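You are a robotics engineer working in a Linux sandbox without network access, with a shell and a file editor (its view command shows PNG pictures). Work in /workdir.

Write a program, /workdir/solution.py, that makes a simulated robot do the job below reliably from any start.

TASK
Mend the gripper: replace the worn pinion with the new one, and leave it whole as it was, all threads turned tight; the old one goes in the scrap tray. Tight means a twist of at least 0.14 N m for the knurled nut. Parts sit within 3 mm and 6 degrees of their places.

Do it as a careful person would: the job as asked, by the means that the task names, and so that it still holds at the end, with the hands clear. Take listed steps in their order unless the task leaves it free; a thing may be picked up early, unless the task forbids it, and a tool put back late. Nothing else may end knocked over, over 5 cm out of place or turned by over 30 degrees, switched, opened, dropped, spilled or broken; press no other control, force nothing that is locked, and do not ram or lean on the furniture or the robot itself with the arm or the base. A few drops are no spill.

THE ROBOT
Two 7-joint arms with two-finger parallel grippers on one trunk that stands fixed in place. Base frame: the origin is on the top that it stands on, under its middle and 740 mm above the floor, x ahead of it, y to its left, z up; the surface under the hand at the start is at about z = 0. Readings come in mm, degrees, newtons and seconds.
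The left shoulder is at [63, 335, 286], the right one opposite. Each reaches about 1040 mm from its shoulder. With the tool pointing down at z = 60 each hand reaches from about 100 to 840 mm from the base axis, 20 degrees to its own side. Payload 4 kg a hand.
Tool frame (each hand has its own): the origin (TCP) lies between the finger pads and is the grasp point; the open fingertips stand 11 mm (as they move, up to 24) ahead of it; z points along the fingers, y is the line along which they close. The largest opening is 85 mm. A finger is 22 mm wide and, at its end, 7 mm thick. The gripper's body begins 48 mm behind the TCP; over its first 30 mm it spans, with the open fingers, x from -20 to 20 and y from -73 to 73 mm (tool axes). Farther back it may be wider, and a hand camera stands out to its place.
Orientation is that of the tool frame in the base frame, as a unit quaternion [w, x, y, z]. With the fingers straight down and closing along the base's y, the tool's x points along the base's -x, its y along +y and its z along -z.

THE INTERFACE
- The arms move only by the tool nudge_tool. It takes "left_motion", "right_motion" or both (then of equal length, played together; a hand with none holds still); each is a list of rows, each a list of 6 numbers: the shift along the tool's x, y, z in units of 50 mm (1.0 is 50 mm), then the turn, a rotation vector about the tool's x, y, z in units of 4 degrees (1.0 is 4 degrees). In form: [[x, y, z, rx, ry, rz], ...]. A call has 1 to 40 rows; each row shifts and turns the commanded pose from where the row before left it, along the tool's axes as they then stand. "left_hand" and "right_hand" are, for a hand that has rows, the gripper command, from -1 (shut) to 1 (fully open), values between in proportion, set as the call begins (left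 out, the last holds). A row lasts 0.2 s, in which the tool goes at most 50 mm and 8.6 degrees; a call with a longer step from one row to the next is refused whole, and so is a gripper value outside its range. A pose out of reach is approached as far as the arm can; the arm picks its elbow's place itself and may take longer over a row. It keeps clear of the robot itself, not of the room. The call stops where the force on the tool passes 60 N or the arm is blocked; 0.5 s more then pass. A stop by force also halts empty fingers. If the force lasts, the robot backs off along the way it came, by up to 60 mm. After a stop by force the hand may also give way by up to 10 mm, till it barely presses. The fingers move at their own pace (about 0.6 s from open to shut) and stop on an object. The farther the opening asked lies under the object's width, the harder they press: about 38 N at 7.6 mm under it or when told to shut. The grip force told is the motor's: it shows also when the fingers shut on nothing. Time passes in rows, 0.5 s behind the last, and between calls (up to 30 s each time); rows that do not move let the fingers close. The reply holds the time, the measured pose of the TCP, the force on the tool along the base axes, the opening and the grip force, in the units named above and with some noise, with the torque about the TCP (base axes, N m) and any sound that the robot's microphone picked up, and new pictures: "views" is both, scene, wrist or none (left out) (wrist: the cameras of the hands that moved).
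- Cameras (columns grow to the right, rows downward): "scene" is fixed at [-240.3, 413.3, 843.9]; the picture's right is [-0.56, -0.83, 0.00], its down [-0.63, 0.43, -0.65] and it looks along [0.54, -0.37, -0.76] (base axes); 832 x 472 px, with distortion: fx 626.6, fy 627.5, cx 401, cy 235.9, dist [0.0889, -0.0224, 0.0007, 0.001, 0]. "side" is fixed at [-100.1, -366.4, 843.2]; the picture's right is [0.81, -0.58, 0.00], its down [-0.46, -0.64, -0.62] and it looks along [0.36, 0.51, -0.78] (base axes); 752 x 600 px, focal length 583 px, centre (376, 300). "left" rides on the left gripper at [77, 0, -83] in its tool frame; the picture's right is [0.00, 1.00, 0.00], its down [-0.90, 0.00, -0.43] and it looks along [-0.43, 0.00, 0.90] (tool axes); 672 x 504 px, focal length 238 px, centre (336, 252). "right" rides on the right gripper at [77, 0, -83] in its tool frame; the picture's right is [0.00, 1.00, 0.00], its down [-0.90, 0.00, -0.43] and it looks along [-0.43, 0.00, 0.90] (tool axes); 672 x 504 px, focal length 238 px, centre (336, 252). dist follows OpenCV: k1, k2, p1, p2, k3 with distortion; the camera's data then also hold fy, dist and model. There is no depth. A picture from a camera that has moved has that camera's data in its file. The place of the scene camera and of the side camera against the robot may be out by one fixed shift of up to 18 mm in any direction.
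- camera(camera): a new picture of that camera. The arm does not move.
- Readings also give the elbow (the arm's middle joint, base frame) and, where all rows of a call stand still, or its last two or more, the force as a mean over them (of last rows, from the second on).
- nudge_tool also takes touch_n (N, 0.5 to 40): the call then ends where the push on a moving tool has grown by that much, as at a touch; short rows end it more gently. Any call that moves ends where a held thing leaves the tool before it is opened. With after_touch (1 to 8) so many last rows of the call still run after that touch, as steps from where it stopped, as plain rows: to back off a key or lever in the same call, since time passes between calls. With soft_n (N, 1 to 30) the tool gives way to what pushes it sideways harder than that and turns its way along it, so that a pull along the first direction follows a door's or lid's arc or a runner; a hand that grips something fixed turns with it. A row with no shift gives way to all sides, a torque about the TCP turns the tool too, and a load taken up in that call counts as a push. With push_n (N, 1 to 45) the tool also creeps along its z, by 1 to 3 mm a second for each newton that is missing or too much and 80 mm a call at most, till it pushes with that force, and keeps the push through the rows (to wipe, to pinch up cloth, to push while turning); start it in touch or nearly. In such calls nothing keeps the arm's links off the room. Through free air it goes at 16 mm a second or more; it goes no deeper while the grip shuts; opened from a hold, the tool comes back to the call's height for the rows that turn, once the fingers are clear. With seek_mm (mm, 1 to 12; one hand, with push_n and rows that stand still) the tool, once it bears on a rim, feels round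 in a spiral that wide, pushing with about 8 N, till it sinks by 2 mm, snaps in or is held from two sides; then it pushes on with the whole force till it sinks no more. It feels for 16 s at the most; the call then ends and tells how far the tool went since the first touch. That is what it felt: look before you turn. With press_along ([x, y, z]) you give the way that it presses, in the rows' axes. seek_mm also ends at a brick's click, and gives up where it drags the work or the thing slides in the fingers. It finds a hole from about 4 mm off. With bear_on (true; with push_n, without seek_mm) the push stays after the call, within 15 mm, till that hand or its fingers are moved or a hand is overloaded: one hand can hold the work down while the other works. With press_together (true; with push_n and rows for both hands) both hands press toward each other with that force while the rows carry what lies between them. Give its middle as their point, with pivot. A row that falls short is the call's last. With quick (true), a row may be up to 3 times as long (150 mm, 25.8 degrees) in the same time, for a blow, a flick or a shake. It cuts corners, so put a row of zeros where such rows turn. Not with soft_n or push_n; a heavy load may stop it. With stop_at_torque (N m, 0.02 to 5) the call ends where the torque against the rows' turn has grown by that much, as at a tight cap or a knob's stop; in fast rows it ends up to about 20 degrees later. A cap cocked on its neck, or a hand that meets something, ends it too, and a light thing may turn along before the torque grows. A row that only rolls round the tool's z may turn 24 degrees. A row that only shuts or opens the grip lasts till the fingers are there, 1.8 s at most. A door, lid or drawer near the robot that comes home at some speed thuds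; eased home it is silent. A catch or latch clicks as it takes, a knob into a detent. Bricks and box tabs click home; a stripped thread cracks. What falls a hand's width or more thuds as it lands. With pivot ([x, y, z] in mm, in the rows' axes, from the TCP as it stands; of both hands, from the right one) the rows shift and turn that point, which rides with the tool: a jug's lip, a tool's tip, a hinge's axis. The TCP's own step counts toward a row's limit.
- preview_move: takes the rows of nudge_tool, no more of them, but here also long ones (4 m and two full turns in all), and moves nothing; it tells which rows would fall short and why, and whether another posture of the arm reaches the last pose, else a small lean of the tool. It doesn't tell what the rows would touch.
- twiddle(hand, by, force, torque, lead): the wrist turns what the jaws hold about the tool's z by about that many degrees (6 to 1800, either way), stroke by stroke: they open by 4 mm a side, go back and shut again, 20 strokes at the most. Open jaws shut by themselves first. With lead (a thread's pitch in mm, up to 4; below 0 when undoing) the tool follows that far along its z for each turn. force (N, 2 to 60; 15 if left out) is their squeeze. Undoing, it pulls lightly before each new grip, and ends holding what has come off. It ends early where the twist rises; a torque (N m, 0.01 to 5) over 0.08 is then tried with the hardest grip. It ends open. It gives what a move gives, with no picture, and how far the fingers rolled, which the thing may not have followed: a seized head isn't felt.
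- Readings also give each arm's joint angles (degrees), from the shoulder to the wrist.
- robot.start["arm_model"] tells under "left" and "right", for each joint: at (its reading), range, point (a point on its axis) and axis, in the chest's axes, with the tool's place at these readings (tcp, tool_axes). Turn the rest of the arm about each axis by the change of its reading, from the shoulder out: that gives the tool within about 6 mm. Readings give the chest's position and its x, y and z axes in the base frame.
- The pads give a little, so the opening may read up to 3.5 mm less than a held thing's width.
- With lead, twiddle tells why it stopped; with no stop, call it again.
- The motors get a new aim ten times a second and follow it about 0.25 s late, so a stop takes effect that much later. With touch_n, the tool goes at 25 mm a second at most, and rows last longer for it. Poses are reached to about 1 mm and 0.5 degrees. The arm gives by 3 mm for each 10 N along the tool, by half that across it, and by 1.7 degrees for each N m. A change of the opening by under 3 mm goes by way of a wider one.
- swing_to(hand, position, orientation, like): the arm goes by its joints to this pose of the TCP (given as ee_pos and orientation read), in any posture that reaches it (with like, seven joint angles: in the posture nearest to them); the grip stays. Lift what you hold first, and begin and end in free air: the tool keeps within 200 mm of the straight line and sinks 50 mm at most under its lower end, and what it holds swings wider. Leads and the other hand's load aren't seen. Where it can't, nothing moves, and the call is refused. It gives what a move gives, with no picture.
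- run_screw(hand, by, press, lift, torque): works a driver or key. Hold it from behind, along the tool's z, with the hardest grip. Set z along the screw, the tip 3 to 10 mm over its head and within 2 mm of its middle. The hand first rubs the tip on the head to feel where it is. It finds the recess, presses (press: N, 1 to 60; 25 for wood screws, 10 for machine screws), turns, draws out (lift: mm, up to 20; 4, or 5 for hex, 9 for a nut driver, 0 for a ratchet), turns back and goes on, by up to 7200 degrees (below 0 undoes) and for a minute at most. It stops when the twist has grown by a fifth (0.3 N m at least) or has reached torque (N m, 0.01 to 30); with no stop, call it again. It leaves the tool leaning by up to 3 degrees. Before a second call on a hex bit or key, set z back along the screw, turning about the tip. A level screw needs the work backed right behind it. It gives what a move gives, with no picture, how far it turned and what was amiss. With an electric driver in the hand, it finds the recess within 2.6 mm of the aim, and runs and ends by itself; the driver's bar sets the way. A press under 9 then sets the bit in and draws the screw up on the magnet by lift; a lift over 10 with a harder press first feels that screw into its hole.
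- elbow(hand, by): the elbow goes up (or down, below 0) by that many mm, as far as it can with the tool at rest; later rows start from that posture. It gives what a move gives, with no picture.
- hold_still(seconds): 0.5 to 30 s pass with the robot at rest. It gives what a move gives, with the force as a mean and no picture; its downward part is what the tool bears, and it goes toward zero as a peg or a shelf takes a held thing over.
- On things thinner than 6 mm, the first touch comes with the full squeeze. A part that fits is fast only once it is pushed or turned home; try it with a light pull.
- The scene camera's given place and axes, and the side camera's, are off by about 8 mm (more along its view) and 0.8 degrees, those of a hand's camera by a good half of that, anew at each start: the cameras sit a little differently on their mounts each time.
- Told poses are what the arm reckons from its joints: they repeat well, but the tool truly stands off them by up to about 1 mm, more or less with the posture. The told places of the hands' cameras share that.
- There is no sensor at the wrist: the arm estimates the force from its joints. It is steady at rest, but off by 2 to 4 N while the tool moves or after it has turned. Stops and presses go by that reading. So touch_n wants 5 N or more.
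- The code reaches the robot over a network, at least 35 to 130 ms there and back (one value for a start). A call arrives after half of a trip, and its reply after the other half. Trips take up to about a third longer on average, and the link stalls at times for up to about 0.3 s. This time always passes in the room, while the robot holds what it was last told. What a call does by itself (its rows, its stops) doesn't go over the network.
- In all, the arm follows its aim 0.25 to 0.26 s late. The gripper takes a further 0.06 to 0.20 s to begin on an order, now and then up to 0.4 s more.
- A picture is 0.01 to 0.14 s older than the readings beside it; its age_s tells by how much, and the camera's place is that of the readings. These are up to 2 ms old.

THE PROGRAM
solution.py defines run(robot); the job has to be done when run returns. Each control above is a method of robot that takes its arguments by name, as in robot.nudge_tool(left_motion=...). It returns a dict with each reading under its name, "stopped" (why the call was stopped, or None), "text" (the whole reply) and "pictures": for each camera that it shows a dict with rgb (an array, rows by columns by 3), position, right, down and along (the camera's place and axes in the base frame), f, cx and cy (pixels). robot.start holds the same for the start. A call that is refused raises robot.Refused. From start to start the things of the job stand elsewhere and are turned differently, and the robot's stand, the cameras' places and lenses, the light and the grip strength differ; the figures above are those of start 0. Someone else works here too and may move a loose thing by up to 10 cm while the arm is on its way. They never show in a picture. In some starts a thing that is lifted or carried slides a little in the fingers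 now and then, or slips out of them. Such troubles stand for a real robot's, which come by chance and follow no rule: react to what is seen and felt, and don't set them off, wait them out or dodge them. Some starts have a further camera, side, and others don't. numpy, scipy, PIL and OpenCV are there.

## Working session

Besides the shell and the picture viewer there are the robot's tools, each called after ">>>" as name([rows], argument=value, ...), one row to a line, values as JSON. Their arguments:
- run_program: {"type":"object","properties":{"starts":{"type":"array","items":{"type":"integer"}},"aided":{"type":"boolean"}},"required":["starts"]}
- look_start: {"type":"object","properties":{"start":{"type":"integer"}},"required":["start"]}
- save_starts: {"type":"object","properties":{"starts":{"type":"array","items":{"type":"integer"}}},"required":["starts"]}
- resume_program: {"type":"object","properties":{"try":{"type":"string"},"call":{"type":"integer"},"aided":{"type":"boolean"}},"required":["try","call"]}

Start 0 reads:
clock: 0.0
left_ee_pos: [496.7, 418.5, 305.3]
left_orientation: [0.0, -0.001, 1.0, 0.0]
left_force: [0.0, 0.0, 0.0]
left_moment: [0.0, 0.0, 0.0]
left_finger_gap: 85.2
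left_finger_force: 0.0
left_joint angles: [31.0, 29.8, 69.5, 84.8, -27.9, 84.5, -141.4]
left_elbow: [249.0, 227.9, 648.1]
right_ee_pos: [373.8, -42.3, 328.4]
right_orientation: [0.0, -0.001, 1.0, 0.0]
right_force: [0.0, 0.0, 0.0]
right_moment: [0.0, 0.0, 0.0]
right_finger_gap: 85.2
right_finger_force: 0.0
right_joint angles: [36.2, 16.3, -8.3, 83.4, 2.4, 80.5, 135.4]
right_elbow: [158.0, -265.1, 690.0]
chest position: [0.1, -0.1, 285.8]
chest axes: [[1.0, 0.0004, 0.0], [-0.0004, 1.0, 0.0], [0.0, 0.0, 1.0]]
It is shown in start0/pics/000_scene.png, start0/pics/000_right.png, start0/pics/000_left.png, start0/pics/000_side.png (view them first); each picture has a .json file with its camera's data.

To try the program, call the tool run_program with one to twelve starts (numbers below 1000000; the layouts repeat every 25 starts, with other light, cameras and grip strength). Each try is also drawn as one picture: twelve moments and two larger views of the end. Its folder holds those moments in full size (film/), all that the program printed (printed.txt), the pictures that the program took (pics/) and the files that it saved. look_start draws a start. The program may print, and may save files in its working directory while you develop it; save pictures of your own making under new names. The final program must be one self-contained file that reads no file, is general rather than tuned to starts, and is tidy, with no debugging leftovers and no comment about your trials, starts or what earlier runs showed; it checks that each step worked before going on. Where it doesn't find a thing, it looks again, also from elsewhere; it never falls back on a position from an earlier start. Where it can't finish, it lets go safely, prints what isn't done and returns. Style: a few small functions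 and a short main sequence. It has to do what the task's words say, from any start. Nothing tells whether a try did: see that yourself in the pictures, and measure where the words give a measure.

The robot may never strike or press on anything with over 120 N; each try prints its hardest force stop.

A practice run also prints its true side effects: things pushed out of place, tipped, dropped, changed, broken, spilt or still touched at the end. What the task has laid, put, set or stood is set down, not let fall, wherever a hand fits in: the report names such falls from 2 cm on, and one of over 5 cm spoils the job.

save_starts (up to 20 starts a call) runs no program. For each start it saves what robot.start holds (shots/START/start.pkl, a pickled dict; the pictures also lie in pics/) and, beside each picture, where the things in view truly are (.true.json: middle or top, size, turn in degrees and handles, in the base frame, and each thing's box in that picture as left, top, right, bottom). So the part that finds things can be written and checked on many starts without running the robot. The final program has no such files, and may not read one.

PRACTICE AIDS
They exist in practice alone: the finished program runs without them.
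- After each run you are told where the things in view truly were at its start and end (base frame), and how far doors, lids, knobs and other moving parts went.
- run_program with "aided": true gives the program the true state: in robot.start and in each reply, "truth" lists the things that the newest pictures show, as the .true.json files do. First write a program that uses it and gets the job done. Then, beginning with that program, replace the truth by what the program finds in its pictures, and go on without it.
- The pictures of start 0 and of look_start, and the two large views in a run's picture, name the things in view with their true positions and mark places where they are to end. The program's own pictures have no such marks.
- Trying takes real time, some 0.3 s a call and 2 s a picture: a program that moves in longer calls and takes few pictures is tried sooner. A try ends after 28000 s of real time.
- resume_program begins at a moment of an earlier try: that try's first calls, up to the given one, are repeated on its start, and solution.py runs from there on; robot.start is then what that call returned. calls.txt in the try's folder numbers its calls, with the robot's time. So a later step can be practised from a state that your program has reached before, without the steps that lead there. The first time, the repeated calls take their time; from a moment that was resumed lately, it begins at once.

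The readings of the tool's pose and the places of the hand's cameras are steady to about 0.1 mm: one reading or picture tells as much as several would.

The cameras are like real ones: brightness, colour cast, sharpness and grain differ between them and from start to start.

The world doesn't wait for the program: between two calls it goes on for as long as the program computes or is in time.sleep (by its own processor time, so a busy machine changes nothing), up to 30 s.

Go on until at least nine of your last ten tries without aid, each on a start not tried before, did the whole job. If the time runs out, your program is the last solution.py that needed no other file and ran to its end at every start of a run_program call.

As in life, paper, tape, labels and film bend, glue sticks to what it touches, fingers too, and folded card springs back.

```bash
cd /workdir; ls -laR . | head -60; cat start0/pics/*.json | head -200; nproc; free -g
```

```text
.:
total 16
drwxr-xr-x  4 agent agent 4096 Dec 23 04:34 .
drwxr-xr-x 22 root  root  4096 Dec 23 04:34 ..
drwxr-xr-x  2 agent agent 4096 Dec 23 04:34 pics
drwxr-xr-x  3 agent agent 4096 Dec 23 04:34 start0

./pics:
total 8
drwxr-xr-x 2 agent agent 4096 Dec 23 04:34 .
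drwxr-xr-x 4 agent agent 4096 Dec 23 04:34 ..

./start0:
total 12
drwxr-xr-x 3 agent agent 4096 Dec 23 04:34 .
drwxr-xr-x 4 agent agent 4096 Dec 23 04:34 ..
drwxr-xr-x 2 agent agent 4096 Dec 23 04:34 pics

./start0/pics:
total 1848
drwxr-xr-x 2 agent agent   4096 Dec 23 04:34 .
drwxr-xr-x 3 agent agent   4096 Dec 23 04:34 ..
-rw-r--r-- 1 agent agent    191 Jan  1  1970 000_left.json
-rw-r--r-- 1 agent agent 346791 Jan  1  1970 000_left.png
-rw-r--r-- 1 agent agent    191 Jan  1  1970 000_right.json
-rw-r--r-- 1 agent agent 445611 Jan  1  1970 000_right.png
-rw-r--r-- 1 agent agent    271 Jan  1  1970 000_scene.json
-rw-r--r-- 1 agent agent 445093 Jan  1  1970 000_scene.png
-rw-r--r-- 1 agent agent    197 Jan  1  1970 000_side.json
-rw-r--r-- 1 agent agent 626341 Jan  1  1970 000_side.png
{"position": [419.9, 417.9, 388.5], "right": [0.001, 1.0, 0.0004], "down": [0.9031, -0.0011, 0.4296], "along": [0.4296, -0.0001, -0.9031], "f": 237.8, "cx": 336.0, "cy": 252.0, "age_s": 0.08}{"position": [297.4, -42.2, 411.0], "right": [0.001, 1.0, 0.0001], "down": [0.9034, -0.001, 0.4289], "along": [0.4289, -0.0003, -0.9034], "f": 237.8, "cx": 336.0, "cy": 252.0, "age_s": 0.094}{"position": [-240.3, 413.3, 843.9], "right": [-0.5645, -0.8255, 0.0], "down": [-0.6259, 0.428, -0.652], "along": [0.5382, -0.368, -0.7582], "f": 626.6, "cx": 401.0, "cy": 235.9, "fy": 627.5, "dist": [0.0889, -0.0224, 0.0007, 0.001, 0], "model": "radial", "age_s": 0.104}{"position": [-100.1, -366.4, 843.2], "right": [0.8138, -0.5811, 0.0], "down": [-0.4552, -0.6375, -0.6216], "along": [0.3612, 0.5058, -0.7834], "f": 582.7, "cx": 376.0, "cy": 300.0, "age_s": 0.083}2
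               total        used        free      shared  buff/cache   available
Mem:               3           0           3           0           0           3
Swap:              0           0           0
```

View /workdir/start0/pics/000_scene.png

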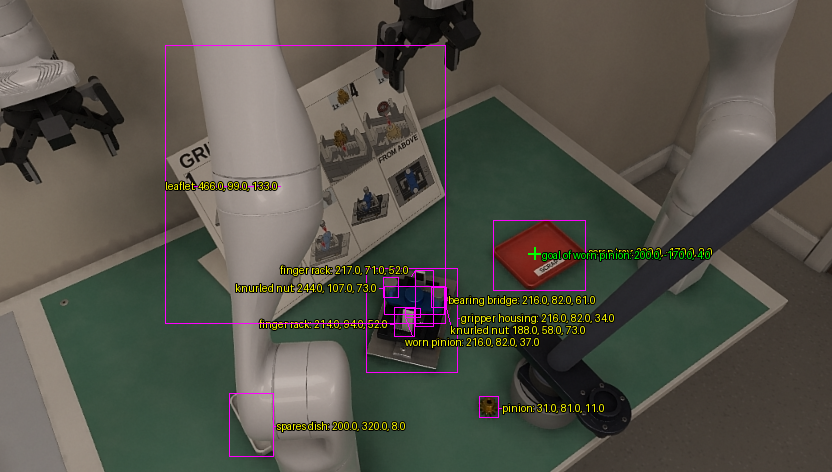

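View /workdir/start0/pics/000_right.png

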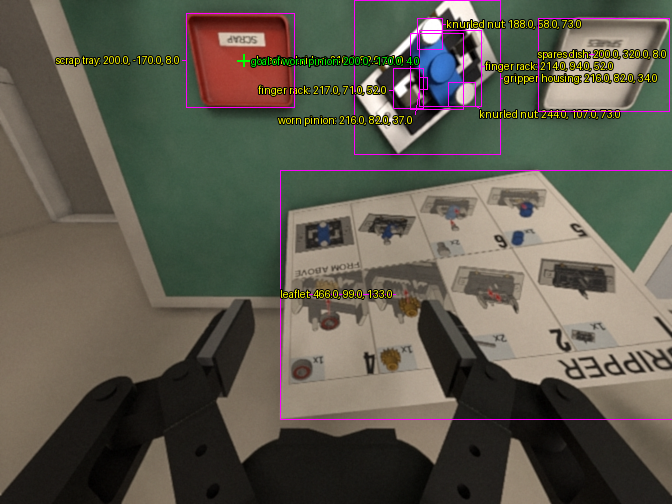

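View /workdir/start0/pics/000_left.png

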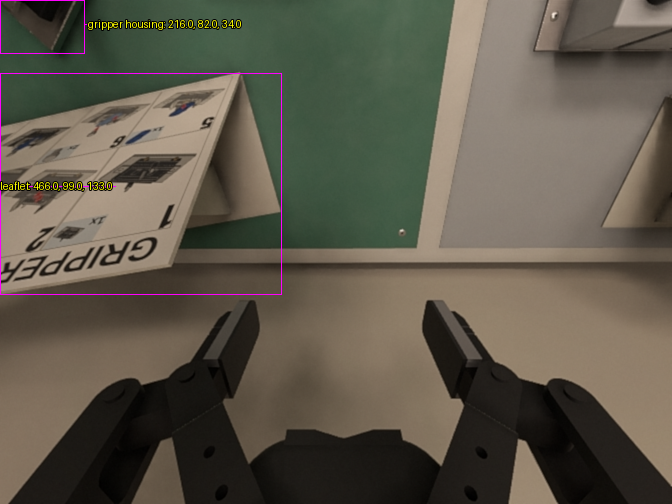

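View /workdir/start0/pics/000_side.png

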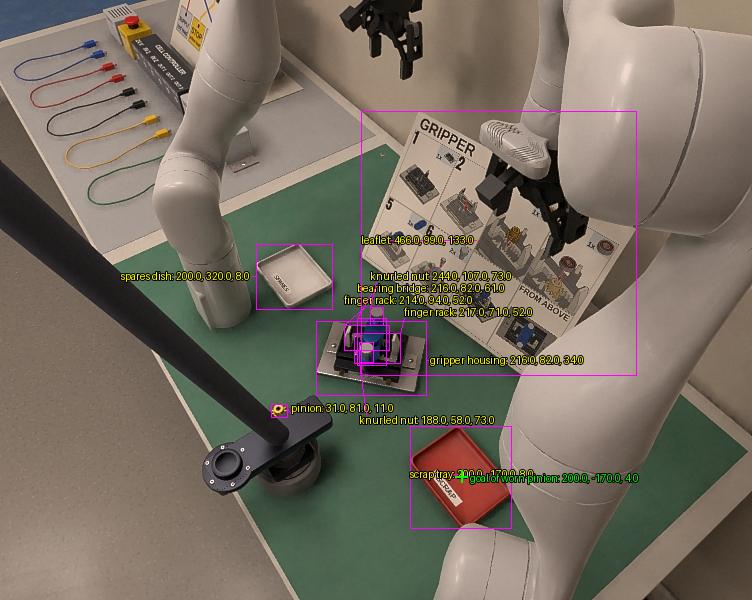

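>>> save_starts(starts=[0,1,2,3,4,5,6,7,8,9,10,11,12,13,14,15,16,17,18,19])

```text
shots/0: start.pkl, pics/000_scene.true.json, pics/000_right.true.json, pics/000_left.true.json, pics/000_side.true.json
shots/1: start.pkl, pics/000_scene.true.json, pics/000_right.true.json, pics/000_left.true.json, pics/000_side.true.json
shots/2: start.pkl, pics/000_scene.true.json, pics/000_right.true.json, pics/000_left.true.json, pics/000_side.true.json
shots/3: start.pkl, pics/000_scene.true.json, pics/000_right.true.json, pics/000_left.true.json, pics/000_side.true.json
shots/4: start.pkl, pics/000_scene.true.json, pics/000_right.true.json, pics/000_left.true.json, pics/000_side.true.json
shots/5: start.pkl, pics/000_scene.true.json, pics/000_right.true.json, pics/000_left.true.json, pics/000_side.true.json
shots/6: start.pkl, pics/000_scene.true.json, pics/000_right.true.json, pics/000_left.true.json, pics/000_side.true.json
shots/7: start.pkl, pics/000_scene.true.json, pics/000_right.true.json, pics/000_left.true.json, pics/000_side.true.json
shots/8: start.pkl, pics/000_scene.true.json, pics/000_right.true.json, pics/000_left.true.json, pics/000_side.true.json
shots/9: start.pkl, pics/000_scene.true.json, pics/000_right.true.json, pics/000_left.true.json, pics/000_side.true.json
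shots/10: start.pkl, pics/000_scene.true.json, pics/000_right.true.json, pics/000_left.true.json, pics/000_side.true.json
shots/11: start.pkl, pics/000_scene.true.json, pics/000_right.true.json, pics/000_left.true.json, pics/000_side.true.json
shots/12: start.pkl, pics/000_scene.true.json, pics/000_right.true.json, pics/000_left.true.json, pics/000_side.true.json
shots/13: start.pkl, pics/000_scene.true.json, pics/000_right.true.json, pics/000_left.true.json, pics/000_side.true.json
shots/14: start.pkl, pics/000_scene.true.json, pics/000_right.true.json, pics/000_left.true.json, pics/000_side.true.json
shots/15: start.pkl, pics/000_scene.true.json, pics/000_right.true.json, pics/000_left.true.json, pics/000_side.true.json
shots/16: start.pkl, pics/000_scene.true.json, pics/000_right.true.json, pics/000_left.true.json, pics/000_side.true.json
shots/17: start.pkl, pics/000_scene.true.json, pics/000_right.true.json, pics/000_left.true.json, pics/000_side.true.json
shots/18: start.pkl, pics/000_scene.true.json, pics/000_right.true.json, pics/000_left.true.json, pics/000_side.true.json
shots/19: start.pkl, pics/000_scene.true.json, pics/000_right.true.json, pics/000_left.true.json, pics/000_side.true.json
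```

>>> save_starts(starts=[20,21,22,23,24])

```text
shots/20: start.pkl, pics/000_scene.true.json, pics/000_right.true.json, pics/000_left.true.json, pics/000_side.true.json
shots/21: start.pkl, pics/000_scene.true.json, pics/000_right.true.json, pics/000_left.true.json, pics/000_side.true.json
shots/22: start.pkl, pics/000_scene.true.json, pics/000_right.true.json, pics/000_left.true.json, pics/000_side.true.json
shots/23: start.pkl, pics/000_scene.true.json, pics/000_right.true.json, pics/000_left.true.json, pics/000_side.true.json
shots/24: start.pkl, pics/000_scene.true.json, pics/000_right.true.json, pics/000_left.true.json, pics/000_side.true.json
```

```bash
cd /workdir; ls shots/0 shots/0/pics; cat shots/0/pics/000_side.true.json; echo; python3 -c "
import pickle
s=pickle.load(open('shots/0/start.pkl','rb'))
for k,v in s.items():
    if k=='pictures':
        for c,p in v.items(): print(c,{a:(b if a!='rgb' else b.shape) for a,b in p.items()})
    else: print(k,v)
"; python3 -V; python3 -c "import cv2,scipy,numpy;print(cv2.__version__,scipy.__version__,numpy.__version__)"; pip list 2>/dev/null
```

```text
shots/0:
pics
start.pkl

shots/0/pics:
000_left.json
000_left.png
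000_left.true.json
000_right.json
000_right.png
000_right.true.json
000_scene.json
000_scene.png
000_scene.true.json
000_side.json
000_side.png
000_side.true.json
{"time_s": 0.0, "things": [{"name": "gripper housing", "centre": [216.0, 82.0, 34.0], "size": [170.0, 110.0, 67.0], "yaw": -49.0, "tilt": 0, "foot_top_z": [0.0, 67.0], "box": [316, 321, 426, 395]}, {"name": "finger rack", "centre": [217.0, 71.0, 52.0], "size": [72.0, 29.0, 52.0], "yaw": -49.0, "tilt": 0, "foot_top_z": [26.0, 78.0], "box": [354, 333, 400, 363]}, {"name": "finger rack", "centre": [214.0, 94.0, 52.0], "size": [72.0, 29.0, 52.0], "yaw": 131.0, "tilt": 0, "foot_top_z": [26.0, 78.0], "box": [344, 325, 389, 350]}, {"name": "pinion", "centre": [31.0, 81.0, 11.0], "size": [28.0, 28.0, 22.0], "yaw": 100.0, "tilt": 0, "foot_top_z": [0.0, 22.0], "box": [271, 404, 287, 417]}, {"name": "bearing bridge", "centre": [216.0, 82.0, 61.0], "size": [34.0, 94.0, 18.0], "yaw": -49.0, "tilt": 0, "foot_top_z": [52.0, 70.0], "box": [357, 318, 386, 365]}, {"name": "knurled nut", "centre": [188.0, 58.0, 73.0], "size": [22.0, 22.0, 30.0], "yaw": -49.0, "tilt": 0, "foot_top_z": [58.0, 88.0], "box": [359, 342, 373, 362]}, {"name": "knurled nut", "centre": [244.0, 107.0, 73.0], "size": [22.0, 22.0, 30.0], "yaw": -49.0, "tilt": 0, "foot_top_z": [58.0, 88.0], "box": [370, 307, 383, 325]}, {"name": "worn pinion", "centre": [216.0, 82.0, 37.0], "size": [28.0, 28.0, 22.0], "yaw": -49.0, "tilt": 0, "foot_top_z": [26.0, 48.0]}, {"name": "scrap tray", "top": [200.0, -170.0, 4.0], "size": [120.0, 90.0], "yaw": 90.0}, {"name": "leaflet", "centre": [466.0, 99.0, 133.0], "size": [420.0, 193.0, 265.0], "yaw": -80.0, "tilt": 0, "foot_top_z": [0.0, 265.0], "box": [361, 111, 636, 375]}, {"name": "scrap tray", "centre": [200.0, -170.0, 8.0],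 "size": [130.0, 100.0, 16.0], "yaw": -90.0, "tilt": 0, "foot_top_z": [0.0, 16.0], "box": [410, 426, 511, 528]}, {"name": "spares dish", "centre": [200.0, 320.0, 8.0], "size": [130.0, 100.0, 16.0], "yaw": -90.0, "tilt": 0, "foot_top_z": [0.0, 16.0], "box": [256, 244, 332, 309]}]}
stopped None
text clock: 0.0
left_ee_pos: [496.7, 418.5, 305.3]
left_orientation: [0.0, -0.001, 1.0, 0.0]
left_force: [0.0, 0.0, 0.0]
left_moment: [0.0, 0.0, 0.0]
left_finger_gap: 85.2
left_finger_force: 0.0
left_joint angles: [31.0, 29.8, 69.5, 84.8, -27.9, 84.5, -141.4]
left_elbow: [249.0, 227.9, 648.1]
right_ee_pos: [373.8, -42.3, 328.4]
right_orientation: [0.0, -0.001, 1.0, 0.0]
right_force: [0.0, 0.0, 0.0]
right_moment: [0.0, 0.0, 0.0]
right_finger_gap: 85.2
right_finger_force: 0.0
right_joint angles: [36.2, 16.3, -8.3, 83.4, 2.4, 80.5, 135.4]
right_elbow: [158.0, -265.1, 690.0]
chest position: [0.1, -0.1, 285.8]
chest axes: [[1.0, 0.0004, 0.0], [-0.0004, 1.0, 0.0], [0.0, 0.0, 1.0]]
clock 0.0
left_ee_pos [496.7, 418.5, 305.3]
left_orientation [0.0, -0.001, 1.0, 0.0]
left_force [0.0, 0.0, 0.0]
left_moment [0.0, 0.0, 0.0]
left_finger_gap 85.2
left_finger_force 0.0
left_joint angles [31.0, 29.8, 69.5, 84.8, -27.9, 84.5, -141.4]
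left_elbow [249.0, 227.9, 648.1]
right_ee_pos [373.8, -42.3, 328.4]
right_orientation [0.0, -0.001, 1.0, 0.0]
right_force [0.0, 0.0, 0.0]
right_moment [0.0, 0.0, 0.0]
right_finger_gap 85.2
right_finger_force 0.0
right_joint angles [36.2, 16.3, -8.3, 83.4, 2.4, 80.5, 135.4]
right_elbow [158.0, -265.1, 690.0]
chest position [0.1, -0.1, 285.8]
chest axes [[1.0, 0.0004, 0.0], [-0.0004, 1.0, 0.0], [0.0, 0.0, 1.0]]
scene {'position': array([-240.3,  413.3,  843.9]), 'right': array([-0.5645, -0.8255,  0.    ]), 'down': array([-0.6259,  0.428 , -0.652 ]), 'along': array([ 0.5382, -0.368 , -0.7582]), 'f': 626.6, 'cx': 401.0, 'cy': 235.9, 'fy': 627.5, 'dist': array([ 0.0889, -0.0224,  0.0007,  0.001 ,  0.    ]), 'model': 'radial', 'age_s': 0.104, 'rgb': (472, 832, 3)}
right {'position': array([297.4, -42.2, 411. ]), 'right': array([1.e-03, 1.e+00, 1.e-04]), 'down': array([ 0.9034, -0.001 ,  0.4289]), 'along': array([ 4.289e-01, -3.000e-04, -9.034e-01]), 'f': 237.8, 'cx': 336.0, 'cy': 252.0, 'age_s': 0.094, 'rgb': (504, 672, 3)}
left {'position': array([419.9, 417.9, 388.5]), 'right': array([1.e-03, 1.e+00, 4.e-04]), 'down': array([ 0.9031, -0.0011,  0.4296]), 'along': array([ 4.296e-01, -1.000e-04, -9.031e-01]), 'f': 237.8, 'cx': 336.0, 'cy': 252.0, 'age_s': 0.08, 'rgb': (504, 672, 3)}
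side {'position': array([-100.1, -366.4,  843.2]), 'right': array([ 0.8138, -0.5811,  0.    ]), 'down': array([-0.4552, -0.6375, -0.6216]), 'along': array([ 0.3612,  0.5058, -0.7834]), 'f': 582.7, 'cx': 376.0, 'cy': 300.0, 'age_s': 0.083, 'rgb': (600, 752, 3)}
arm_model {'left': {'at': [30.97, 29.84, 69.48, 84.85, -27.91, 84.46, -141.43], 'range': [[-175.0, 175.0], [-126.0, 126.0], [-175.0, 175.0], [2.0, 145.0], [-175.0, 175.0], [-117.0, 117.0], [-175.0, 175.0]], 'point': [[60.0, 330.0, -128.3], [62.8, 334.6, 0.0], [155.8, 286.2, 182.5], [248.9, 227.8, 362.0], [414.3, 352.6, 339.1], [496.8, 418.3, 329.0], [497.0, 418.2, 161.5]], 'axis': [[0.0, 0.0, -1.0], [0.5146, 0.8574, 0.0], [0.4266, -0.2561, 0.8674], [-0.5162, 0.7186, 0.466], [0.7779, 0.621, -0.0957], [-0.6239, 0.7815, 0.0001], [0.0005, 0.0005, -1.0]], 'slides': [False, False, False, False, False, False, False], 'tcp': [497.1, 418.3, 19.5], 'tool_axes': [[-1.0, -0.0005, -0.0005], [-0.0005, 1.0, 0.0005], [0.0005, 0.0005, -1.0]]}, 'right': {'at': [36.24, 16.31, -8.3, 83.4, 2.36, 80.47, 135.43], 'range': [[-175.0, 175.0], [-126.0, 126.0], [-175.0, 175.0], [2.0, 145.0], [-175.0, 175.0], [-117.0, 117.0], [-175.0, 175.0]], 'point': [[60.0, -330.0, -128.3], [63.2, -334.3, 0.0], [114.6, -304.5, 201.9], [157.8, -265.0, 404.1], [299.7, -116.1, 369.8], [374.0, -42.7, 352.3], [373.8, -42.6, 184.8]], 'axis': [[0.0, 0.0, 1.0], [-0.5912, 0.8066, 0.0], [-0.2266, -0.1661, -0.9597], [-0.6967, 0.7162, 0.0406], [-0.7022, -0.6925, 0.1658], [-0.7022, 0.712, 0.0], [0.0002, 0.0001, 1.0]], 'slides': [False, False, False, False, False, False, False], 'tcp': [373.8, -42.6, 42.8], 'tool_axes': [[-1.0, -0.0006, 0.0002], [-0.0006, 1.0, -0.0001], [-0.0002, -0.0001, -1.0]]}}
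Python 3.13.15
4.12.0 1.16.1 2.3.5
```

```bash
cd /workdir; cat > summ.py <<'E'
import json,glob,pickle
for s in range(25):
    st=pickle.load(open(f'shots/{s}/start.pkl','rb'))
    T={}
    for f in glob.glob(f'shots/{s}/pics/*.true.json'):
        for t in json.load(open(f))['things']:
            if 'centre' in t: T[(t['name'],tuple(t['centre']))]=t
    print('==',s,list(st['pictures']),st['left_ee_pos'],st['right_ee_pos'],st['chest position'], st['left_orientation'],st['right_orientation'])
    for k in sorted(T):
        t=T[k]; print('   ',t['name'],t['centre'],t['size'],t['yaw'],t['tilt'])
E
python3 summ.py | head -330
```

```text
== 0 ['scene', 'right', 'left', 'side'] [496.7, 418.5, 305.3] [373.8, -42.3, 328.4] [0.1, -0.1, 285.8] [0.0, -0.001, 1.0, 0.0] [0.0, -0.001, 1.0, 0.0]
    bearing bridge [216.0, 82.0, 61.0] [34.0, 94.0, 18.0] -49.0 0
    finger rack [214.0, 94.0, 52.0] [72.0, 29.0, 52.0] 131.0 0
    finger rack [217.0, 71.0, 52.0] [72.0, 29.0, 52.0] -49.0 0
    gripper housing [216.0, 82.0, 34.0] [170.0, 110.0, 67.0] -49.0 0
    knurled nut [188.0, 58.0, 73.0] [22.0, 22.0, 30.0] -49.0 0
    knurled nut [244.0, 107.0, 73.0] [22.0, 22.0, 30.0] -49.0 0
    leaflet [466.0, 99.0, 133.0] [420.0, 193.0, 265.0] -80.0 0
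    pinion [31.0, 81.0, 11.0] [28.0, 28.0, 22.0] 100.0 0
    scrap tray [200.0, -170.0, 8.0] [130.0, 100.0, 16.0] -90.0 0
    spares dish [200.0, 320.0, 8.0] [130.0, 100.0, 16.0] -90.0 0
    worn pinion [216.0, 82.0, 37.0] [28.0, 28.0, 22.0] -49.0 0
== 1 ['scene', 'right', 'left', 'side'] [459.0, 359.8, 314.3] [374.2, -38.6, 289.9] [0.0, 0.0, 285.8] [0.0, -0.001, 1.0, 0.0] [0.0, 0.0, 1.0, 0.0]
    bearing bridge [162.0, 69.0, 61.0] [34.0, 94.0, 18.0] -97.0 0
    finger rack [154.0, 60.0, 52.0] [72.0, 29.0, 52.0] -97.0 0
    finger rack [170.0, 78.0, 52.0] [72.0, 29.0, 52.0] 83.0 0
    gripper housing [162.0, 69.0, 34.0] [170.0, 110.0, 67.0] -97.0 0
    knurled nut [125.0, 73.0, 73.0] [22.0, 22.0, 30.0] -97.0 0
    knurled nut [199.0, 64.0, 73.0] [22.0, 22.0, 30.0] -97.0 0
    leaflet [430.0, 1.0, 133.0] [420.0, 193.0, 265.0] -89.0 0
    pinion [284.0, 13.0, 11.0] [28.0, 28.0, 22.0] 133.0 0
    scrap tray [200.0, -170.0, 8.0] [130.0, 100.0, 16.0] -90.0 0
    spares dish [200.0, 320.0, 8.0] [130.0, 100.0, 16.0] -90.0 0
    worn pinion [162.0, 69.0, 37.0] [28.0, 28.0, 22.0] -97.0 0
== 2 ['scene', 'right', 'left', 'side'] [463.1, 284.5, 269.1] [369.3, -71.6, 359.0] [0.0, 0.1, 285.8] [0.0, 0.0, 1.0, 0.0] [0.0, 0.0, 1.0, 0.0]
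    bearing bridge [245.0, 78.0, 61.0] [34.0, 94.0, 18.0] -99.0 0
    finger rack [237.0, 70.0, 52.0] [72.0, 29.0, 52.0] -99.0 0
    finger rack [253.0, 87.0, 52.0] [72.0, 29.0, 52.0] 82.0 0
    gripper housing [245.0, 78.0, 34.0] [170.0, 110.0, 67.0] -99.0 0
    knurled nut [208.0, 84.0, 73.0] [22.0, 22.0, 30.0] -99.0 0
    knurled nut [281.0, 73.0, 73.0] [22.0, 22.0, 30.0] -99.0 0
    leaflet [459.0, 138.0, 133.0] [420.0, 193.0, 265.0] -89.0 0
    pinion [103.0, 35.0, 11.0] [28.0, 28.0, 22.0] 48.0 0
    scrap tray [200.0, -170.0, 8.0] [130.0, 100.0, 16.0] -90.0 0
    spares dish [200.0, 320.0, 8.0] [130.0, 100.0, 16.0] -90.0 0
    worn pinion [245.0, 78.0, 37.0] [28.0, 28.0, 22.0] -99.0 0
== 3 ['scene', 'right', 'left', 'side'] [440.5, 318.9, 325.8] [452.9, -79.2, 288.9] [0.1, 0.0, 285.8] [0.001, -0.001, 1.0, 0.0] [0.0, 0.0, 1.0, 0.0]
    bearing bridge [170.0, 81.0, 61.0] [34.0, 94.0, 18.0] -66.0 0
    finger rack [168.0, 70.0, 52.0] [72.0, 29.0, 52.0] -66.0 0
    finger rack [172.0, 93.0, 52.0] [72.0, 29.0, 52.0] 114.0 0
    gripper housing [170.0, 81.0, 34.0] [170.0, 110.0, 67.0] -66.0 0
    knurled nut [136.0, 67.0, 73.0] [22.0, 22.0, 30.0] -66.0 0
    knurled nut [204.0, 96.0, 73.0] [22.0, 22.0, 30.0] -66.0 0
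    leaflet [431.0, 104.0, 133.0] [420.0, 193.0, 265.0] -84.0 0
    pinion [211.0, 454.0, 11.0] [28.0, 28.0, 22.0] -27.0 0
    scrap tray [200.0, -170.0, 8.0] [130.0, 100.0, 16.0] -90.0 0
    spares dish [200.0, 320.0, 8.0] [130.0, 100.0, 16.0] -90.0 0
    worn pinion [170.0, 81.0, 37.0] [28.0, 28.0, 22.0] -66.0 0
== 4 ['scene', 'right', 'left', 'side'] [420.2, 184.5, 306.2] [430.6, -163.6, 268.5] [-0.1, 0.2, 285.9] [-0.001, 0.001, 1.0, 0.0] [0.001, 0.0, 1.0, -0.002]
    bearing bridge [238.0, 39.0, 61.0] [34.0, 94.0, 18.0] -74.0 0
    finger rack [234.0, 28.0, 52.0] [72.0, 29.0, 52.0] -74.0 0
    finger rack [241.0, 51.0, 52.0] [72.0, 29.0, 52.0] 106.0 0
    gripper housing [238.0, 39.0, 34.0] [170.0, 110.0, 67.0] -74.0 0
    knurled nut [202.0, 29.0, 73.0] [22.0, 22.0, 30.0] -74.0 0
    knurled nut [273.0, 49.0, 73.0] [22.0, 22.0, 30.0] -74.0 0
    leaflet [464.0, 52.0, 133.0] [420.0, 193.0, 265.0] -94.0 0
    pinion [124.0, 96.0, 11.0] [28.0, 28.0, 22.0] 12.0 0
    scrap tray [200.0, -170.0, 8.0] [130.0, 100.0, 16.0] -90.0 0
    spares dish [200.0, 320.0, 8.0] [130.0, 100.0, 16.0] -90.0 0
    worn pinion [238.0, 39.0, 37.0] [28.0, 28.0, 22.0] -74.0 0
== 5 ['scene', 'right', 'left', 'side'] [504.6, 369.4, 332.0] [374.8, -31.5, 339.5] [0.0, 0.1, 285.7] [0.0, 0.0, 1.0, 0.0] [0.001, 0.0, 1.0, 0.0]
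    bearing bridge [156.0, 67.0, 61.0] [34.0, 94.0, 18.0] -101.0 0
    finger rack [148.0, 59.0, 52.0] [72.0, 29.0, 52.0] -101.0 0
    finger rack [164.0, 76.0, 52.0] [72.0, 29.0, 52.0] 79.0 0
    gripper housing [156.0, 67.0, 34.0] [170.0, 110.0, 67.0] -101.0 0
    knurled nut [120.0, 74.0, 73.0] [22.0, 22.0, 30.0] -101.0 0
    knurled nut [192.0, 60.0, 73.0] [22.0, 22.0, 30.0] -101.0 0
    leaflet [435.0, 100.0, 133.0] [420.0, 193.0, 265.0] -90.0 0
    pinion [201.0, 208.0, 11.0] [28.0, 28.0, 22.0] 6.0 0
    scrap tray [200.0, -170.0, 8.0] [130.0, 100.0, 16.0] -90.0 0
    worn pinion [156.0, 67.0, 37.0] [28.0, 28.0, 22.0] -101.0 0
== 6 ['scene', 'right', 'left', 'side'] [403.3, 220.6, 362.3] [360.8, -104.0, 356.1] [-0.1, -0.1, 285.8] [0.0, 0.001, 1.0, 0.0] [0.0, 0.0, 1.0, 0.0]
    bearing bridge [225.0, 49.0, 61.0] [34.0, 94.0, 18.0] -66.0 0
    finger rack [223.0, 37.0, 52.0] [72.0, 29.0, 52.0] -66.0 0
    finger rack [227.0, 60.0, 52.0] [72.0, 29.0, 52.0] 114.0 0
    gripper housing [225.0, 49.0, 34.0] [170.0, 110.0, 67.0] -66.0 0
    knurled nut [191.0, 34.0, 73.0] [22.0, 22.0, 30.0] -66.0 0
    knurled nut [259.0, 64.0, 73.0] [22.0, 22.0, 30.0] -66.0 0
    leaflet [474.0, 37.0, 133.0] [420.0, 193.0, 265.0] -98.0 0
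    pinion [57.0, 242.0, 11.0] [28.0, 28.0, 22.0] 130.0 0
    scrap tray [200.0, -170.0, 8.0] [130.0, 100.0, 16.0] -90.0 0
    spares dish [200.0, 320.0, 8.0] [130.0, 100.0, 16.0] -90.0 0
    worn pinion [225.0, 49.0, 37.0] [28.0, 28.0, 22.0] -66.0 0
== 7 ['scene', 'right', 'left', 'side'] [458.7, -31.2, 362.8] [471.0, -534.5, 349.3] [-0.0, 0.1, 285.9] [0.0, 0.0, 1.0, 0.0] [0.0, 0.001, 1.0, 0.0]
    bearing bridge [162.0, -32.0, 61.0] [34.0, 94.0, 18.0] -66.0 0
    finger rack [160.0, -43.0, 52.0] [72.0, 29.0, 52.0] -66.0 0
    finger rack [163.0, -20.0, 52.0] [72.0, 29.0, 52.0] 114.0 0
    gripper housing [162.0, -32.0, 34.0] [170.0, 110.0, 67.0] -66.0 0
    knurled nut [128.0, -47.0, 73.0] [22.0, 22.0, 30.0] -66.0 0
    knurled nut [195.0, -16.0, 73.0] [22.0, 22.0, 30.0] -66.0 0
    leaflet [460.0, -59.0, 133.0] [420.0, 193.0, 265.0] -80.0 0
    pinion [284.0, 146.0, 11.0] [28.0, 28.0, 22.0] -23.0 0
    worn pinion [162.0, -32.0, 37.0] [28.0, 28.0, 22.0] -66.0 0
== 8 ['scene', 'right', 'left', 'side'] [431.6, 330.6, 363.1] [433.6, -152.8, 281.1] [0.1, 0.1, 285.7] [0.001, -0.001, 1.0, 0.0] [0.001, -0.002, 1.0, 0.0]
    bearing bridge [192.0, 58.0, 61.0] [34.0, 94.0, 18.0] -117.0 0
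    finger rack [182.0, 52.0, 52.0] [72.0, 29.0, 52.0] -117.0 0
    finger rack [202.0, 63.0, 52.0] [72.0, 29.0, 52.0] 63.0 0
    gripper housing [192.0, 58.0, 34.0] [170.0, 110.0, 67.0] -117.0 0
    knurled nut [159.0, 74.0, 73.0] [22.0, 22.0, 30.0] -117.0 0
    knurled nut [225.0, 41.0, 73.0] [22.0, 22.0, 30.0] -117.0 0
    leaflet [457.0, -12.0, 133.0] [420.0, 193.0, 265.0] -100.0 0
    pinion [26.0, 106.0, 11.0] [28.0, 28.0, 22.0] 90.0 0
    scrap tray [200.0, -170.0, 8.0] [130.0, 100.0, 16.0] -90.0 0
    spares dish [200.0, 320.0, 8.0] [130.0, 100.0, 16.0] -90.0 0
    worn pinion [192.0, 58.0, 37.0] [28.0, 28.0, 22.0] -117.0 0
== 9 ['scene', 'right', 'left', 'side'] [407.1, 214.1, 347.2] [414.2, -199.9, 350.6] [-0.2, 0.1, 285.8] [0.001, 0.0, 1.0, -0.001] [0.0, -0.001, 1.0, 0.0]
    bearing bridge [166.0, 46.0, 61.0] [34.0, 94.0, 18.0] -101.0 0
    finger rack [158.0, 37.0, 52.0] [72.0, 29.0, 52.0] -101.0 0
    finger rack [174.0, 54.0, 52.0] [72.0, 29.0, 52.0] 79.0 0
    gripper housing [166.0, 46.0, 34.0] [170.0, 110.0, 67.0] -101.0 0
    knurled nut [130.0, 52.0, 73.0] [22.0, 22.0, 30.0] -101.0 0
    knurled nut [202.0, 39.0, 73.0] [22.0, 22.0, 30.0] -101.0 0
    leaflet [468.0, -15.0, 133.0] [420.0, 193.0, 265.0] -99.0 0
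    pinion [98.0, 229.0, 11.0] [28.0, 28.0, 22.0] 16.0 0
    scrap tray [200.0, -270.0, 8.0] [130.0, 100.0, 16.0] -90.0 0
    spares dish [200.0, 220.0, 8.0] [130.0, 100.0, 16.0] -90.0 0
    worn pinion [166.0, 46.0, 37.0] [28.0, 28.0, 22.0] -101.0 0
== 10 ['scene', 'right', 'left', 'side'] [498.5, 380.1, 304.3] [443.2, -122.3, 284.7] [-0.1, -0.2, 285.9] [0.0, 0.0, 1.0, 0.0] [0.0, 0.0, 1.0, 0.0]
    bearing bridge [211.0, 74.0, 61.0] [34.0, 94.0, 18.0] -108.0 0
    finger rack [202.0, 66.0, 52.0] [72.0, 29.0, 52.0] -108.0 0
    finger rack [221.0, 81.0, 52.0] [72.0, 29.0, 52.0] 72.0 0
    gripper housing [211.0, 74.0, 34.0] [170.0, 110.0, 67.0] -108.0 0
    knurled nut [176.0, 85.0, 73.0] [22.0, 22.0, 30.0] -108.0 0
    knurled nut [247.0, 63.0, 73.0] [22.0, 22.0, 30.0] -108.0 0
    leaflet [448.0, 11.0, 133.0] [420.0, 193.0, 265.0] -103.0 0
    pinion [116.0, 221.0, 11.0] [28.0, 28.0, 22.0] -149.0 0
    scrap tray [200.0, -170.0, 8.0] [130.0, 100.0, 16.0] -90.0 0
    spares dish [200.0, 320.0, 8.0] [130.0, 100.0, 16.0] -90.0 0
    worn pinion [211.0, 74.0, 37.0] [28.0, 28.0, 22.0] -108.0 0
== 11 ['scene', 'right', 'left', 'side'] [443.5, 122.4, 299.7] [452.0, -375.3, 281.2] [-0.0, -0.1, 285.8] [0.0, -0.001, 1.0, 0.0] [0.0, 0.0, 1.0, 0.0]
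    bearing bridge [197.0, -13.0, 61.0] [34.0, 94.0, 18.0] -94.0 0
    finger rack [190.0, -22.0, 52.0] [72.0, 29.0, 52.0] -94.0 0
    finger rack [205.0, -3.0, 52.0] [72.0, 29.0, 52.0] 86.0 0
    gripper housing [198.0, -13.0, 34.0] [170.0, 110.0, 67.0] -94.0 0
    knurled nut [161.0, -10.0, 73.0] [22.0, 22.0, 30.0] -94.0 0
    knurled nut [234.0, -16.0, 73.0] [22.0, 22.0, 30.0] -94.0 0
    leaflet [382.0, -157.0, 133.0] [420.0, 193.0, 265.0] -92.0 0
    pinion [77.0, 57.0, 11.0] [28.0, 28.0, 22.0] -145.0 0
    scrap tray [200.0, -270.0, 8.0] [130.0, 100.0, 16.0] -90.0 0
    spares dish [200.0, 220.0, 8.0] [130.0, 100.0, 16.0] -90.0 0
    worn pinion [197.0, -13.0, 37.0] [28.0, 28.0, 22.0] -94.0 0
== 12 ['scene', 'right', 'left', 'side'] [436.4, 144.9, 292.1] [457.7, -292.7, 319.1] [0.2, 0.1, 285.7] [0.0, 0.0, 1.0, 0.0] [0.0, 0.0, 1.0, 0.0]
    bearing bridge [166.0, 21.0, 61.0] [34.0, 94.0, 18.0] -60.0 0
    finger rack [166.0, 9.0, 52.0] [72.0, 29.0, 52.0] -60.0 0
    finger rack [167.0, 33.0, 52.0] [72.0, 29.0, 52.0] 120.0 0
    gripper housing [166.0, 21.0, 34.0] [170.0, 110.0, 67.0] -60.0 0
    knurled nut [134.0, 2.0, 73.0] [22.0, 22.0, 30.0] -60.0 0
    knurled nut [199.0, 39.0, 73.0] [22.0, 22.0, 30.0] -60.0 0
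    leaflet [425.0, -24.0, 133.0] [420.0, 193.0, 265.0] -81.0 0
    pinion [130.0, 185.0, 15.0] [28.0, 28.0, 22.0] 16.0 0
    scrap tray [200.0, -270.0, 8.0] [130.0, 100.0, 16.0] -90.0 0
    spares dish [153.0, 226.0, 8.0] [130.0, 100.0, 16.0] -90.0 0
    worn pinion [166.0, 21.0, 37.0] [28.0, 28.0, 22.0] -60.0 0
== 13 ['scene', 'right', 'left', 'side'] [419.8, 345.9, 346.5] [372.8, -45.0, 320.8] [-0.0, -0.1, 285.8] [0.001, -0.001, 1.0, 0.0] [0.001, -0.002, 1.0, 0.0]
    bearing bridge [202.0, 81.0, 61.0] [34.0, 94.0, 18.0] -98.0 0
    finger rack [194.0, 72.0, 52.0] [72.0, 29.0, 52.0] -98.0 0
    finger rack [210.0, 90.0, 52.0] [72.0, 29.0, 52.0] 82.0 0
    gripper housing [202.0, 81.0, 34.0] [170.0, 110.0, 67.0] -98.0 0
    knurled nut [166.0, 86.0, 73.0] [22.0, 22.0, 30.0] -98.0 0
    knurled nut [239.0, 76.0, 73.0] [22.0, 22.0, 30.0] -98.0 0
    leaflet [454.0, 85.0, 133.0] [420.0, 193.0, 265.0] -98.0 0
    pinion [65.0, 60.0, 11.0] [28.0, 28.0, 22.0] 6.0 0
    scrap tray [200.0, -170.0, 8.0] [130.0, 100.0, 16.0] -90.0 0
    spares dish [200.0, 320.0, 8.0] [130.0, 100.0, 16.0] -90.0 0
    worn pinion [202.0, 81.0, 37.0] [28.0, 28.0, 22.0] -98.0 0
== 14 ['scene', 'right', 'left', 'side'] [416.5, 194.9, 313.9] [362.8, -97.7, 354.0] [0.0, 0.1, 285.9] [0.0, 0.0, 1.0, 0.0] [-0.001, -0.001, 1.0, -0.001]
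    bearing bridge [187.0, 32.0, 61.0] [34.0, 94.0, 18.0] -85.0 0
    finger rack [182.0, 22.0, 52.0] [72.0, 29.0, 52.0] -85.0 0
    finger rack [193.0, 43.0, 52.0] [72.0, 29.0, 52.0] 95.0 0
    gripper housing [188.0, 32.0, 34.0] [170.0, 110.0, 67.0] -85.0 0
    knurled nut [151.0, 29.0, 73.0] [22.0, 22.0, 30.0] -85.0 0
    knurled nut [224.0, 36.0, 73.0] [22.0, 22.0, 30.0] -85.0 0
    leaflet [428.0, 109.0, 133.0] [420.0, 193.0, 265.0] -96.0 0
    pinion [72.0, 129.0, 11.0] [28.0, 28.0, 22.0] -49.0 0
    scrap tray [200.0, -170.0, 8.0] [130.0, 100.0, 16.0] -90.0 0
    spares dish [200.0, 320.0, 8.0] [130.0, 100.0, 16.0] -90.0 0
    worn pinion [187.0, 32.0, 37.0] [28.0, 28.0, 22.0] -85.0 0
== 15 ['scene', 'right', 'left', 'side'] [417.1, 192.7, 320.5] [450.3, -92.1, 280.8] [0.0, 0.0, 285.8] [0.0, 0.0, 1.0, 0.0] [0.0, 0.0, 1.0, 0.0]
    bearing bridge [136.0, 39.0, 61.0] [34.0, 94.0, 18.0] -103.0 0
    finger rack [127.0, 31.0, 52.0] [72.0, 29.0, 52.0] -103.0 0
    finger rack [144.0, 47.0, 52.0] [72.0, 29.0, 52.0] 77.0 0
    gripper housing [136.0, 39.0, 34.0] [170.0, 110.0, 67.0] -103.0 0
    knurled nut [100.0, 47.0, 73.0] [22.0, 22.0, 30.0] -103.0 0
    knurled nut [172.0, 31.0, 73.0] [22.0, 22.0, 30.0] -103.0 0
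    leaflet [465.0, 31.0, 133.0] [420.0, 193.0, 265.0] -92.0 0
    pinion [295.0, 101.0, 11.0] [28.0, 28.0, 22.0] -74.0 0
    scrap tray [200.0, -170.0, 8.0] [130.0, 100.0, 16.0] -90.0 0
    spares dish [200.0, 320.0, 8.0] [130.0, 100.0, 16.0] -90.0 0
    worn pinion [136.0, 39.0, 37.0] [28.0, 28.0, 22.0] -103.0 0
== 16 ['scene', 'right', 'left', 'side'] [546.0, 385.2, 273.3] [446.3, -112.5, 291.1] [-0.1, -0.1, 285.6] [0.0, -0.001, 1.0, 0.001] [0.001, -0.001, 1.0, 0.001]
    bearing bridge [190.0, 62.0, 61.0] [34.0, 94.0, 18.0] -99.0 0
    finger rack [182.0, 53.0, 52.0] [72.0, 29.0, 52.0] -99.0 0
    finger rack [198.0, 70.0, 52.0] [72.0, 29.0, 52.0] 81.0 0
    gripper housing [190.0, 61.0, 34.0] [170.0, 110.0, 67.0] -99.0 0
    knurled nut [154.0, 67.0, 73.0] [22.0, 22.0, 30.0] -99.0 0
    knurled nut [227.0, 56.0, 73.0] [22.0, 22.0, 30.0] -99.0 0
    leaflet [414.0, 122.0, 133.0] [420.0, 193.0, 265.0] -97.0 0
    pinion [324.0, 412.0, 11.0] [28.0, 28.0, 22.0] 106.0 0
    scrap tray [200.0, -170.0, 8.0] [130.0, 100.0, 16.0] -90.0 0
    spares dish [200.0, 320.0, 8.0] [130.0, 100.0, 16.0] -90.0 0
== 17 ['scene', 'right', 'left', 'side'] [442.9, 315.4, 354.3] [374.7, -32.7, 356.1] [-0.1, 0.1, 285.9] [0.001, 0.0, 1.0, 0.0] [0.0, 0.0, 1.0, 0.0]
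    bearing bridge [206.0, 100.0, 61.0] [34.0, 94.0, 18.0] -74.0 0
    finger rack [202.0, 88.0, 52.0] [72.0, 29.0, 52.0] -74.0 0
    finger rack [209.0, 111.0, 52.0] [72.0, 29.0, 52.0] 106.0 0
    gripper housing [206.0, 100.0, 34.0] [170.0, 110.0, 67.0] -74.0 0
    knurled nut [170.0, 90.0, 73.0] [22.0, 22.0, 30.0] -74.0 0
    knurled nut [241.0, 110.0, 73.0] [22.0, 22.0, 30.0] -74.0 0
    leaflet [450.0, 149.0, 133.0] [420.0, 193.0, 265.0] -86.0 0
    pinion [69.0, 103.0, 11.0] [28.0, 28.0, 22.0] 67.0 0
    scrap tray [200.0, -170.0, 8.0] [130.0, 100.0, 16.0] -90.0 0
    spares dish [200.0, 320.0, 8.0] [130.0, 100.0, 16.0] -90.0 0
    worn pinion [206.0, 100.0, 37.0] [28.0, 28.0, 22.0] -74.0 0
== 18 ['scene', 'right', 'left', 'side'] [459.4, 464.5, 280.8] [374.8, -35.5, 276.3] [-0.1, 0.0, 285.8] [0.0, 0.0, 1.0, 0.001] [0.0, 0.0, 1.0, 0.0]
    bearing bridge [165.0, 85.0, 61.0] [34.0, 94.0, 18.0] -64.0 0
    finger rack [163.0, 74.0, 52.0] [72.0, 29.0, 52.0] -64.0 0
    finger rack [166.0, 97.0, 52.0] [72.0, 29.0, 52.0] 116.0 0
    gripper housing [165.0, 85.0, 34.0] [170.0, 110.0, 67.0] -64.0 0
    knurled nut [132.0, 69.0, 73.0] [22.0, 22.0, 30.0] -64.0 0
    knurled nut [198.0, 102.0, 73.0] [22.0, 22.0, 30.0] -64.0 0
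    leaflet [385.0, 53.0, 133.0] [420.0, 193.0, 265.0] -95.0 0
    pinion [320.0, 418.0, 11.0] [28.0, 28.0, 22.0] 36.0 0
    scrap tray [200.0, -170.0, 8.0] [130.0, 100.0, 16.0] -90.0 0
    spares dish [200.0, 320.0, 8.0] [130.0, 100.0, 16.0] -90.0 0
== 19 ['scene', 'right', 'left', 'side'] [429.7, 332.7, 326.6] [376.0, -15.5, 298.3] [0.0, -0.0, 285.8] [0.001, -0.001, 1.0, 0.0] [0.0, -0.002, 1.0, 0.0]
    bearing bridge [135.0, 70.0, 61.0] [34.0, 94.0, 18.0] -96.0 0
    finger rack [127.0, 61.0, 52.0] [72.0, 29.0, 52.0] -96.0 0
    finger rack [142.0, 80.0, 52.0] [72.0, 29.0, 52.0] 84.0 0
    gripper housing [135.0, 70.0, 34.0] [170.0, 110.0, 67.0] -96.0 0
    knurled nut [98.0, 74.0, 73.0] [22.0, 22.0, 30.0] -96.0 0
    knurled nut [172.0, 67.0, 73.0] [22.0, 22.0, 30.0] -96.0 0
    leaflet [444.0, 155.0, 133.0] [420.0, 193.0, 265.0] -80.0 0
    pinion [252.0, 95.0, 11.0] [28.0, 28.0, 22.0] 50.0 0
    scrap tray [200.0, -170.0, 8.0] [130.0, 100.0, 16.0] -90.0 0
    spares dish [200.0, 320.0, 8.0] [130.0, 100.0, 16.0] -90.0 0
    worn pinion [135.0, 70.0, 37.0] [28.0, 28.0, 22.0] -96.0 0
== 20 ['scene', 'right', 'left', 'side'] [396.2, 233.6, 348.4] [429.2, -165.2, 278.9] [-0.1, -0.1, 285.7] [0.0, -0.001, 1.0, 0.0] [0.0, -0.001, 1.0, 0.0]
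    bearing bridge [210.0, 37.0, 61.0] [34.0, 94.0, 18.0] -104.0 0
    finger rack [201.0, 29.0, 52.0] [72.0, 29.0, 52.0] -104.0 0
    finger rack [218.0, 45.0, 52.0] [72.0, 29.0, 52.0] 76.0 0
    gripper housing [210.0, 37.0, 34.0] [170.0, 110.0, 67.0] -104.0 0
    knurled nut [174.0, 46.0, 73.0] [22.0, 22.0, 30.0] -104.0 0
    knurled nut [246.0, 28.0, 73.0] [22.0, 22.0, 30.0] -104.0 0
    leaflet [447.0, 83.0, 133.0] [420.0, 193.0, 265.0] -97.0 0
    pinion [73.0, 236.0, 11.0] [28.0, 28.0, 22.0] 144.0 0
    scrap tray [200.0, -170.0, 8.0] [130.0, 100.0, 16.0] -90.0 0
    spares dish [200.0, 320.0, 8.0] [130.0, 100.0, 16.0] -90.0 0
    worn pinion [210.0, 37.0, 37.0] [28.0, 28.0, 22.0] -104.0 0
== 21 ['scene', 'right', 'left', 'side'] [395.2, 442.2, 325.4] [375.4, 21.0, 359.2] [-0.2, -0.0, 285.9] [0.0, 0.0, 1.0, 0.0] [0.0, 0.0, 1.0, 0.0]
    bearing bridge [174.0, 123.0, 61.0] [34.0, 94.0, 18.0] -73.0 0
    finger rack [170.0, 112.0, 52.0] [72.0, 29.0, 52.0] -73.0 0
    finger rack [177.0, 135.0, 52.0] [72.0, 29.0, 52.0] 107.0 0
    gripper housing [174.0, 123.0, 34.0] [170.0, 110.0, 67.0] -73.0 0
    knurled nut [138.0, 112.0, 73.0] [22.0, 22.0, 30.0] -73.0 0
    knurled nut [209.0, 134.0, 73.0] [22.0, 22.0, 30.0] -73.0 0
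    leaflet [475.0, 48.0, 133.0] [420.0, 193.0, 265.0] -82.0 0
    pinion [289.0, 203.0, 11.0] [28.0, 28.0, 22.0] -98.0 0
    scrap tray [200.0, -170.0, 8.0] [130.0, 100.0, 16.0] -90.0 0
    spares dish [200.0, 320.0, 8.0] [130.0, 100.0, 16.0] -90.0 0
    worn pinion [174.0, 123.0, 37.0] [28.0, 28.0, 22.0] -73.0 0
== 22 ['scene', 'right', 'left', 'side'] [470.0, 272.4, 322.1] [372.4, -48.4, 325.8] [0.1, -0.1, 285.8] [0.001, 0.0, 1.0, 0.0] [0.003, -0.002, 1.0, -0.002]
    bearing bridge [156.0, 58.0, 61.0] [34.0, 94.0, 18.0] -71.0 0
    finger rack [153.0, 47.0, 52.0] [72.0, 29.0, 52.0] -71.0 0
    finger rack [159.0, 70.0, 52.0] [72.0, 29.0, 52.0] 109.0 0
    gripper housing [156.0, 58.0, 34.0] [170.0, 110.0, 67.0] -71.0 0
    knurled nut [121.0, 46.0, 73.0] [22.0, 22.0, 30.0] -71.0 0
    knurled nut [191.0, 70.0, 73.0] [22.0, 22.0, 30.0] -71.0 0
    leaflet [413.0, 200.0, 133.0] [420.0, 193.0, 265.0] -85.0 0
    pinion [189.0, 204.0, 11.0] [28.0, 28.0, 22.0] -140.0 0
    scrap tray [200.0, -170.0, 8.0] [130.0, 100.0, 16.0] -90.0 0
    spares dish [200.0, 320.0, 8.0] [130.0, 100.0, 16.0] -90.0 0
    worn pinion [156.0, 58.0, 37.0] [28.0, 28.0, 22.0] -71.0 0
== 23 ['scene', 'right', 'left', 'side'] [448.5, 398.4, 356.1] [376.1, -11.7, 345.4] [-0.1, 0.0, 285.7] [0.0, 0.001, 1.0, 0.0] [0.0, 0.0, 1.0, 0.0]
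    bearing bridge [177.0, 88.0, 61.0] [34.0, 94.0, 18.0] -60.0 0
    finger rack [177.0, 76.0, 52.0] [72.0, 29.0, 52.0] -60.0 0
    finger rack [178.0, 100.0, 52.0] [72.0, 29.0, 52.0] 120.0 0
    gripper housing [177.0, 88.0, 34.0] [170.0, 110.0, 67.0] -60.0 0
    knurled nut [145.0, 70.0, 73.0] [22.0, 22.0, 30.0] -60.0 0
    knurled nut [210.0, 106.0, 73.0] [22.0, 22.0, 30.0] -60.0 0
    leaflet [437.0, -3.0, 133.0] [420.0, 193.0, 265.0] -83.0 0
    pinion [21.0, 152.0, 11.0] [28.0, 28.0, 22.0] -54.0 0
    scrap tray [200.0, -170.0, 8.0] [130.0, 100.0, 16.0] -90.0 0
    spares dish [200.0, 320.0, 8.0] [130.0, 100.0, 16.0] -90.0 0
    worn pinion [177.0, 88.0, 37.0] [28.0, 28.0, 22.0] -60.0 0
== 24 ['scene', 'right', 'left', 'side'] [520.0, 350.2, 297.3] [445.6, -113.6, 253.5] [0.2, 0.2, 285.8] [0.001, 0.0, 1.0, 0.0] [0.001, -0.001, 1.0, 0.0]
    bearing bridge [177.0, 44.0, 61.0] [34.0, 94.0, 18.0] -126.0 0
    finger rack [165.0, 40.0, 52.0] [72.0, 29.0, 52.0] -126.0 0
    finger rack [188.0, 48.0, 52.0] [72.0, 29.0, 52.0] 54.0 0
    gripper housing [177.0, 44.0, 34.0] [170.0, 110.0, 67.0] -126.0 0
    knurled nut [147.0, 66.0, 73.0] [22.0, 22.0, 30.0] -126.0 0
    knurled nut [206.0, 22.0, 73.0] [22.0, 22.0, 30.0] -126.0 0
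    leaflet [446.0, 53.0, 133.0] [420.0, 193.0, 265.0] -78.0 0
    pinion [287.0, 322.0, 11.0] [28.0, 28.0, 22.0] -159.0 0
    scrap tray [200.0, -170.0, 8.0] [130.0, 100.0, 16.0] -90.0 0
    spares dish [200.0, 320.0, 8.0] [130.0, 100.0, 16.0] -90.0 0
    worn pinion [177.0, 44.0, 37.0] [28.0, 28.0, 22.0] -126.0 0
```

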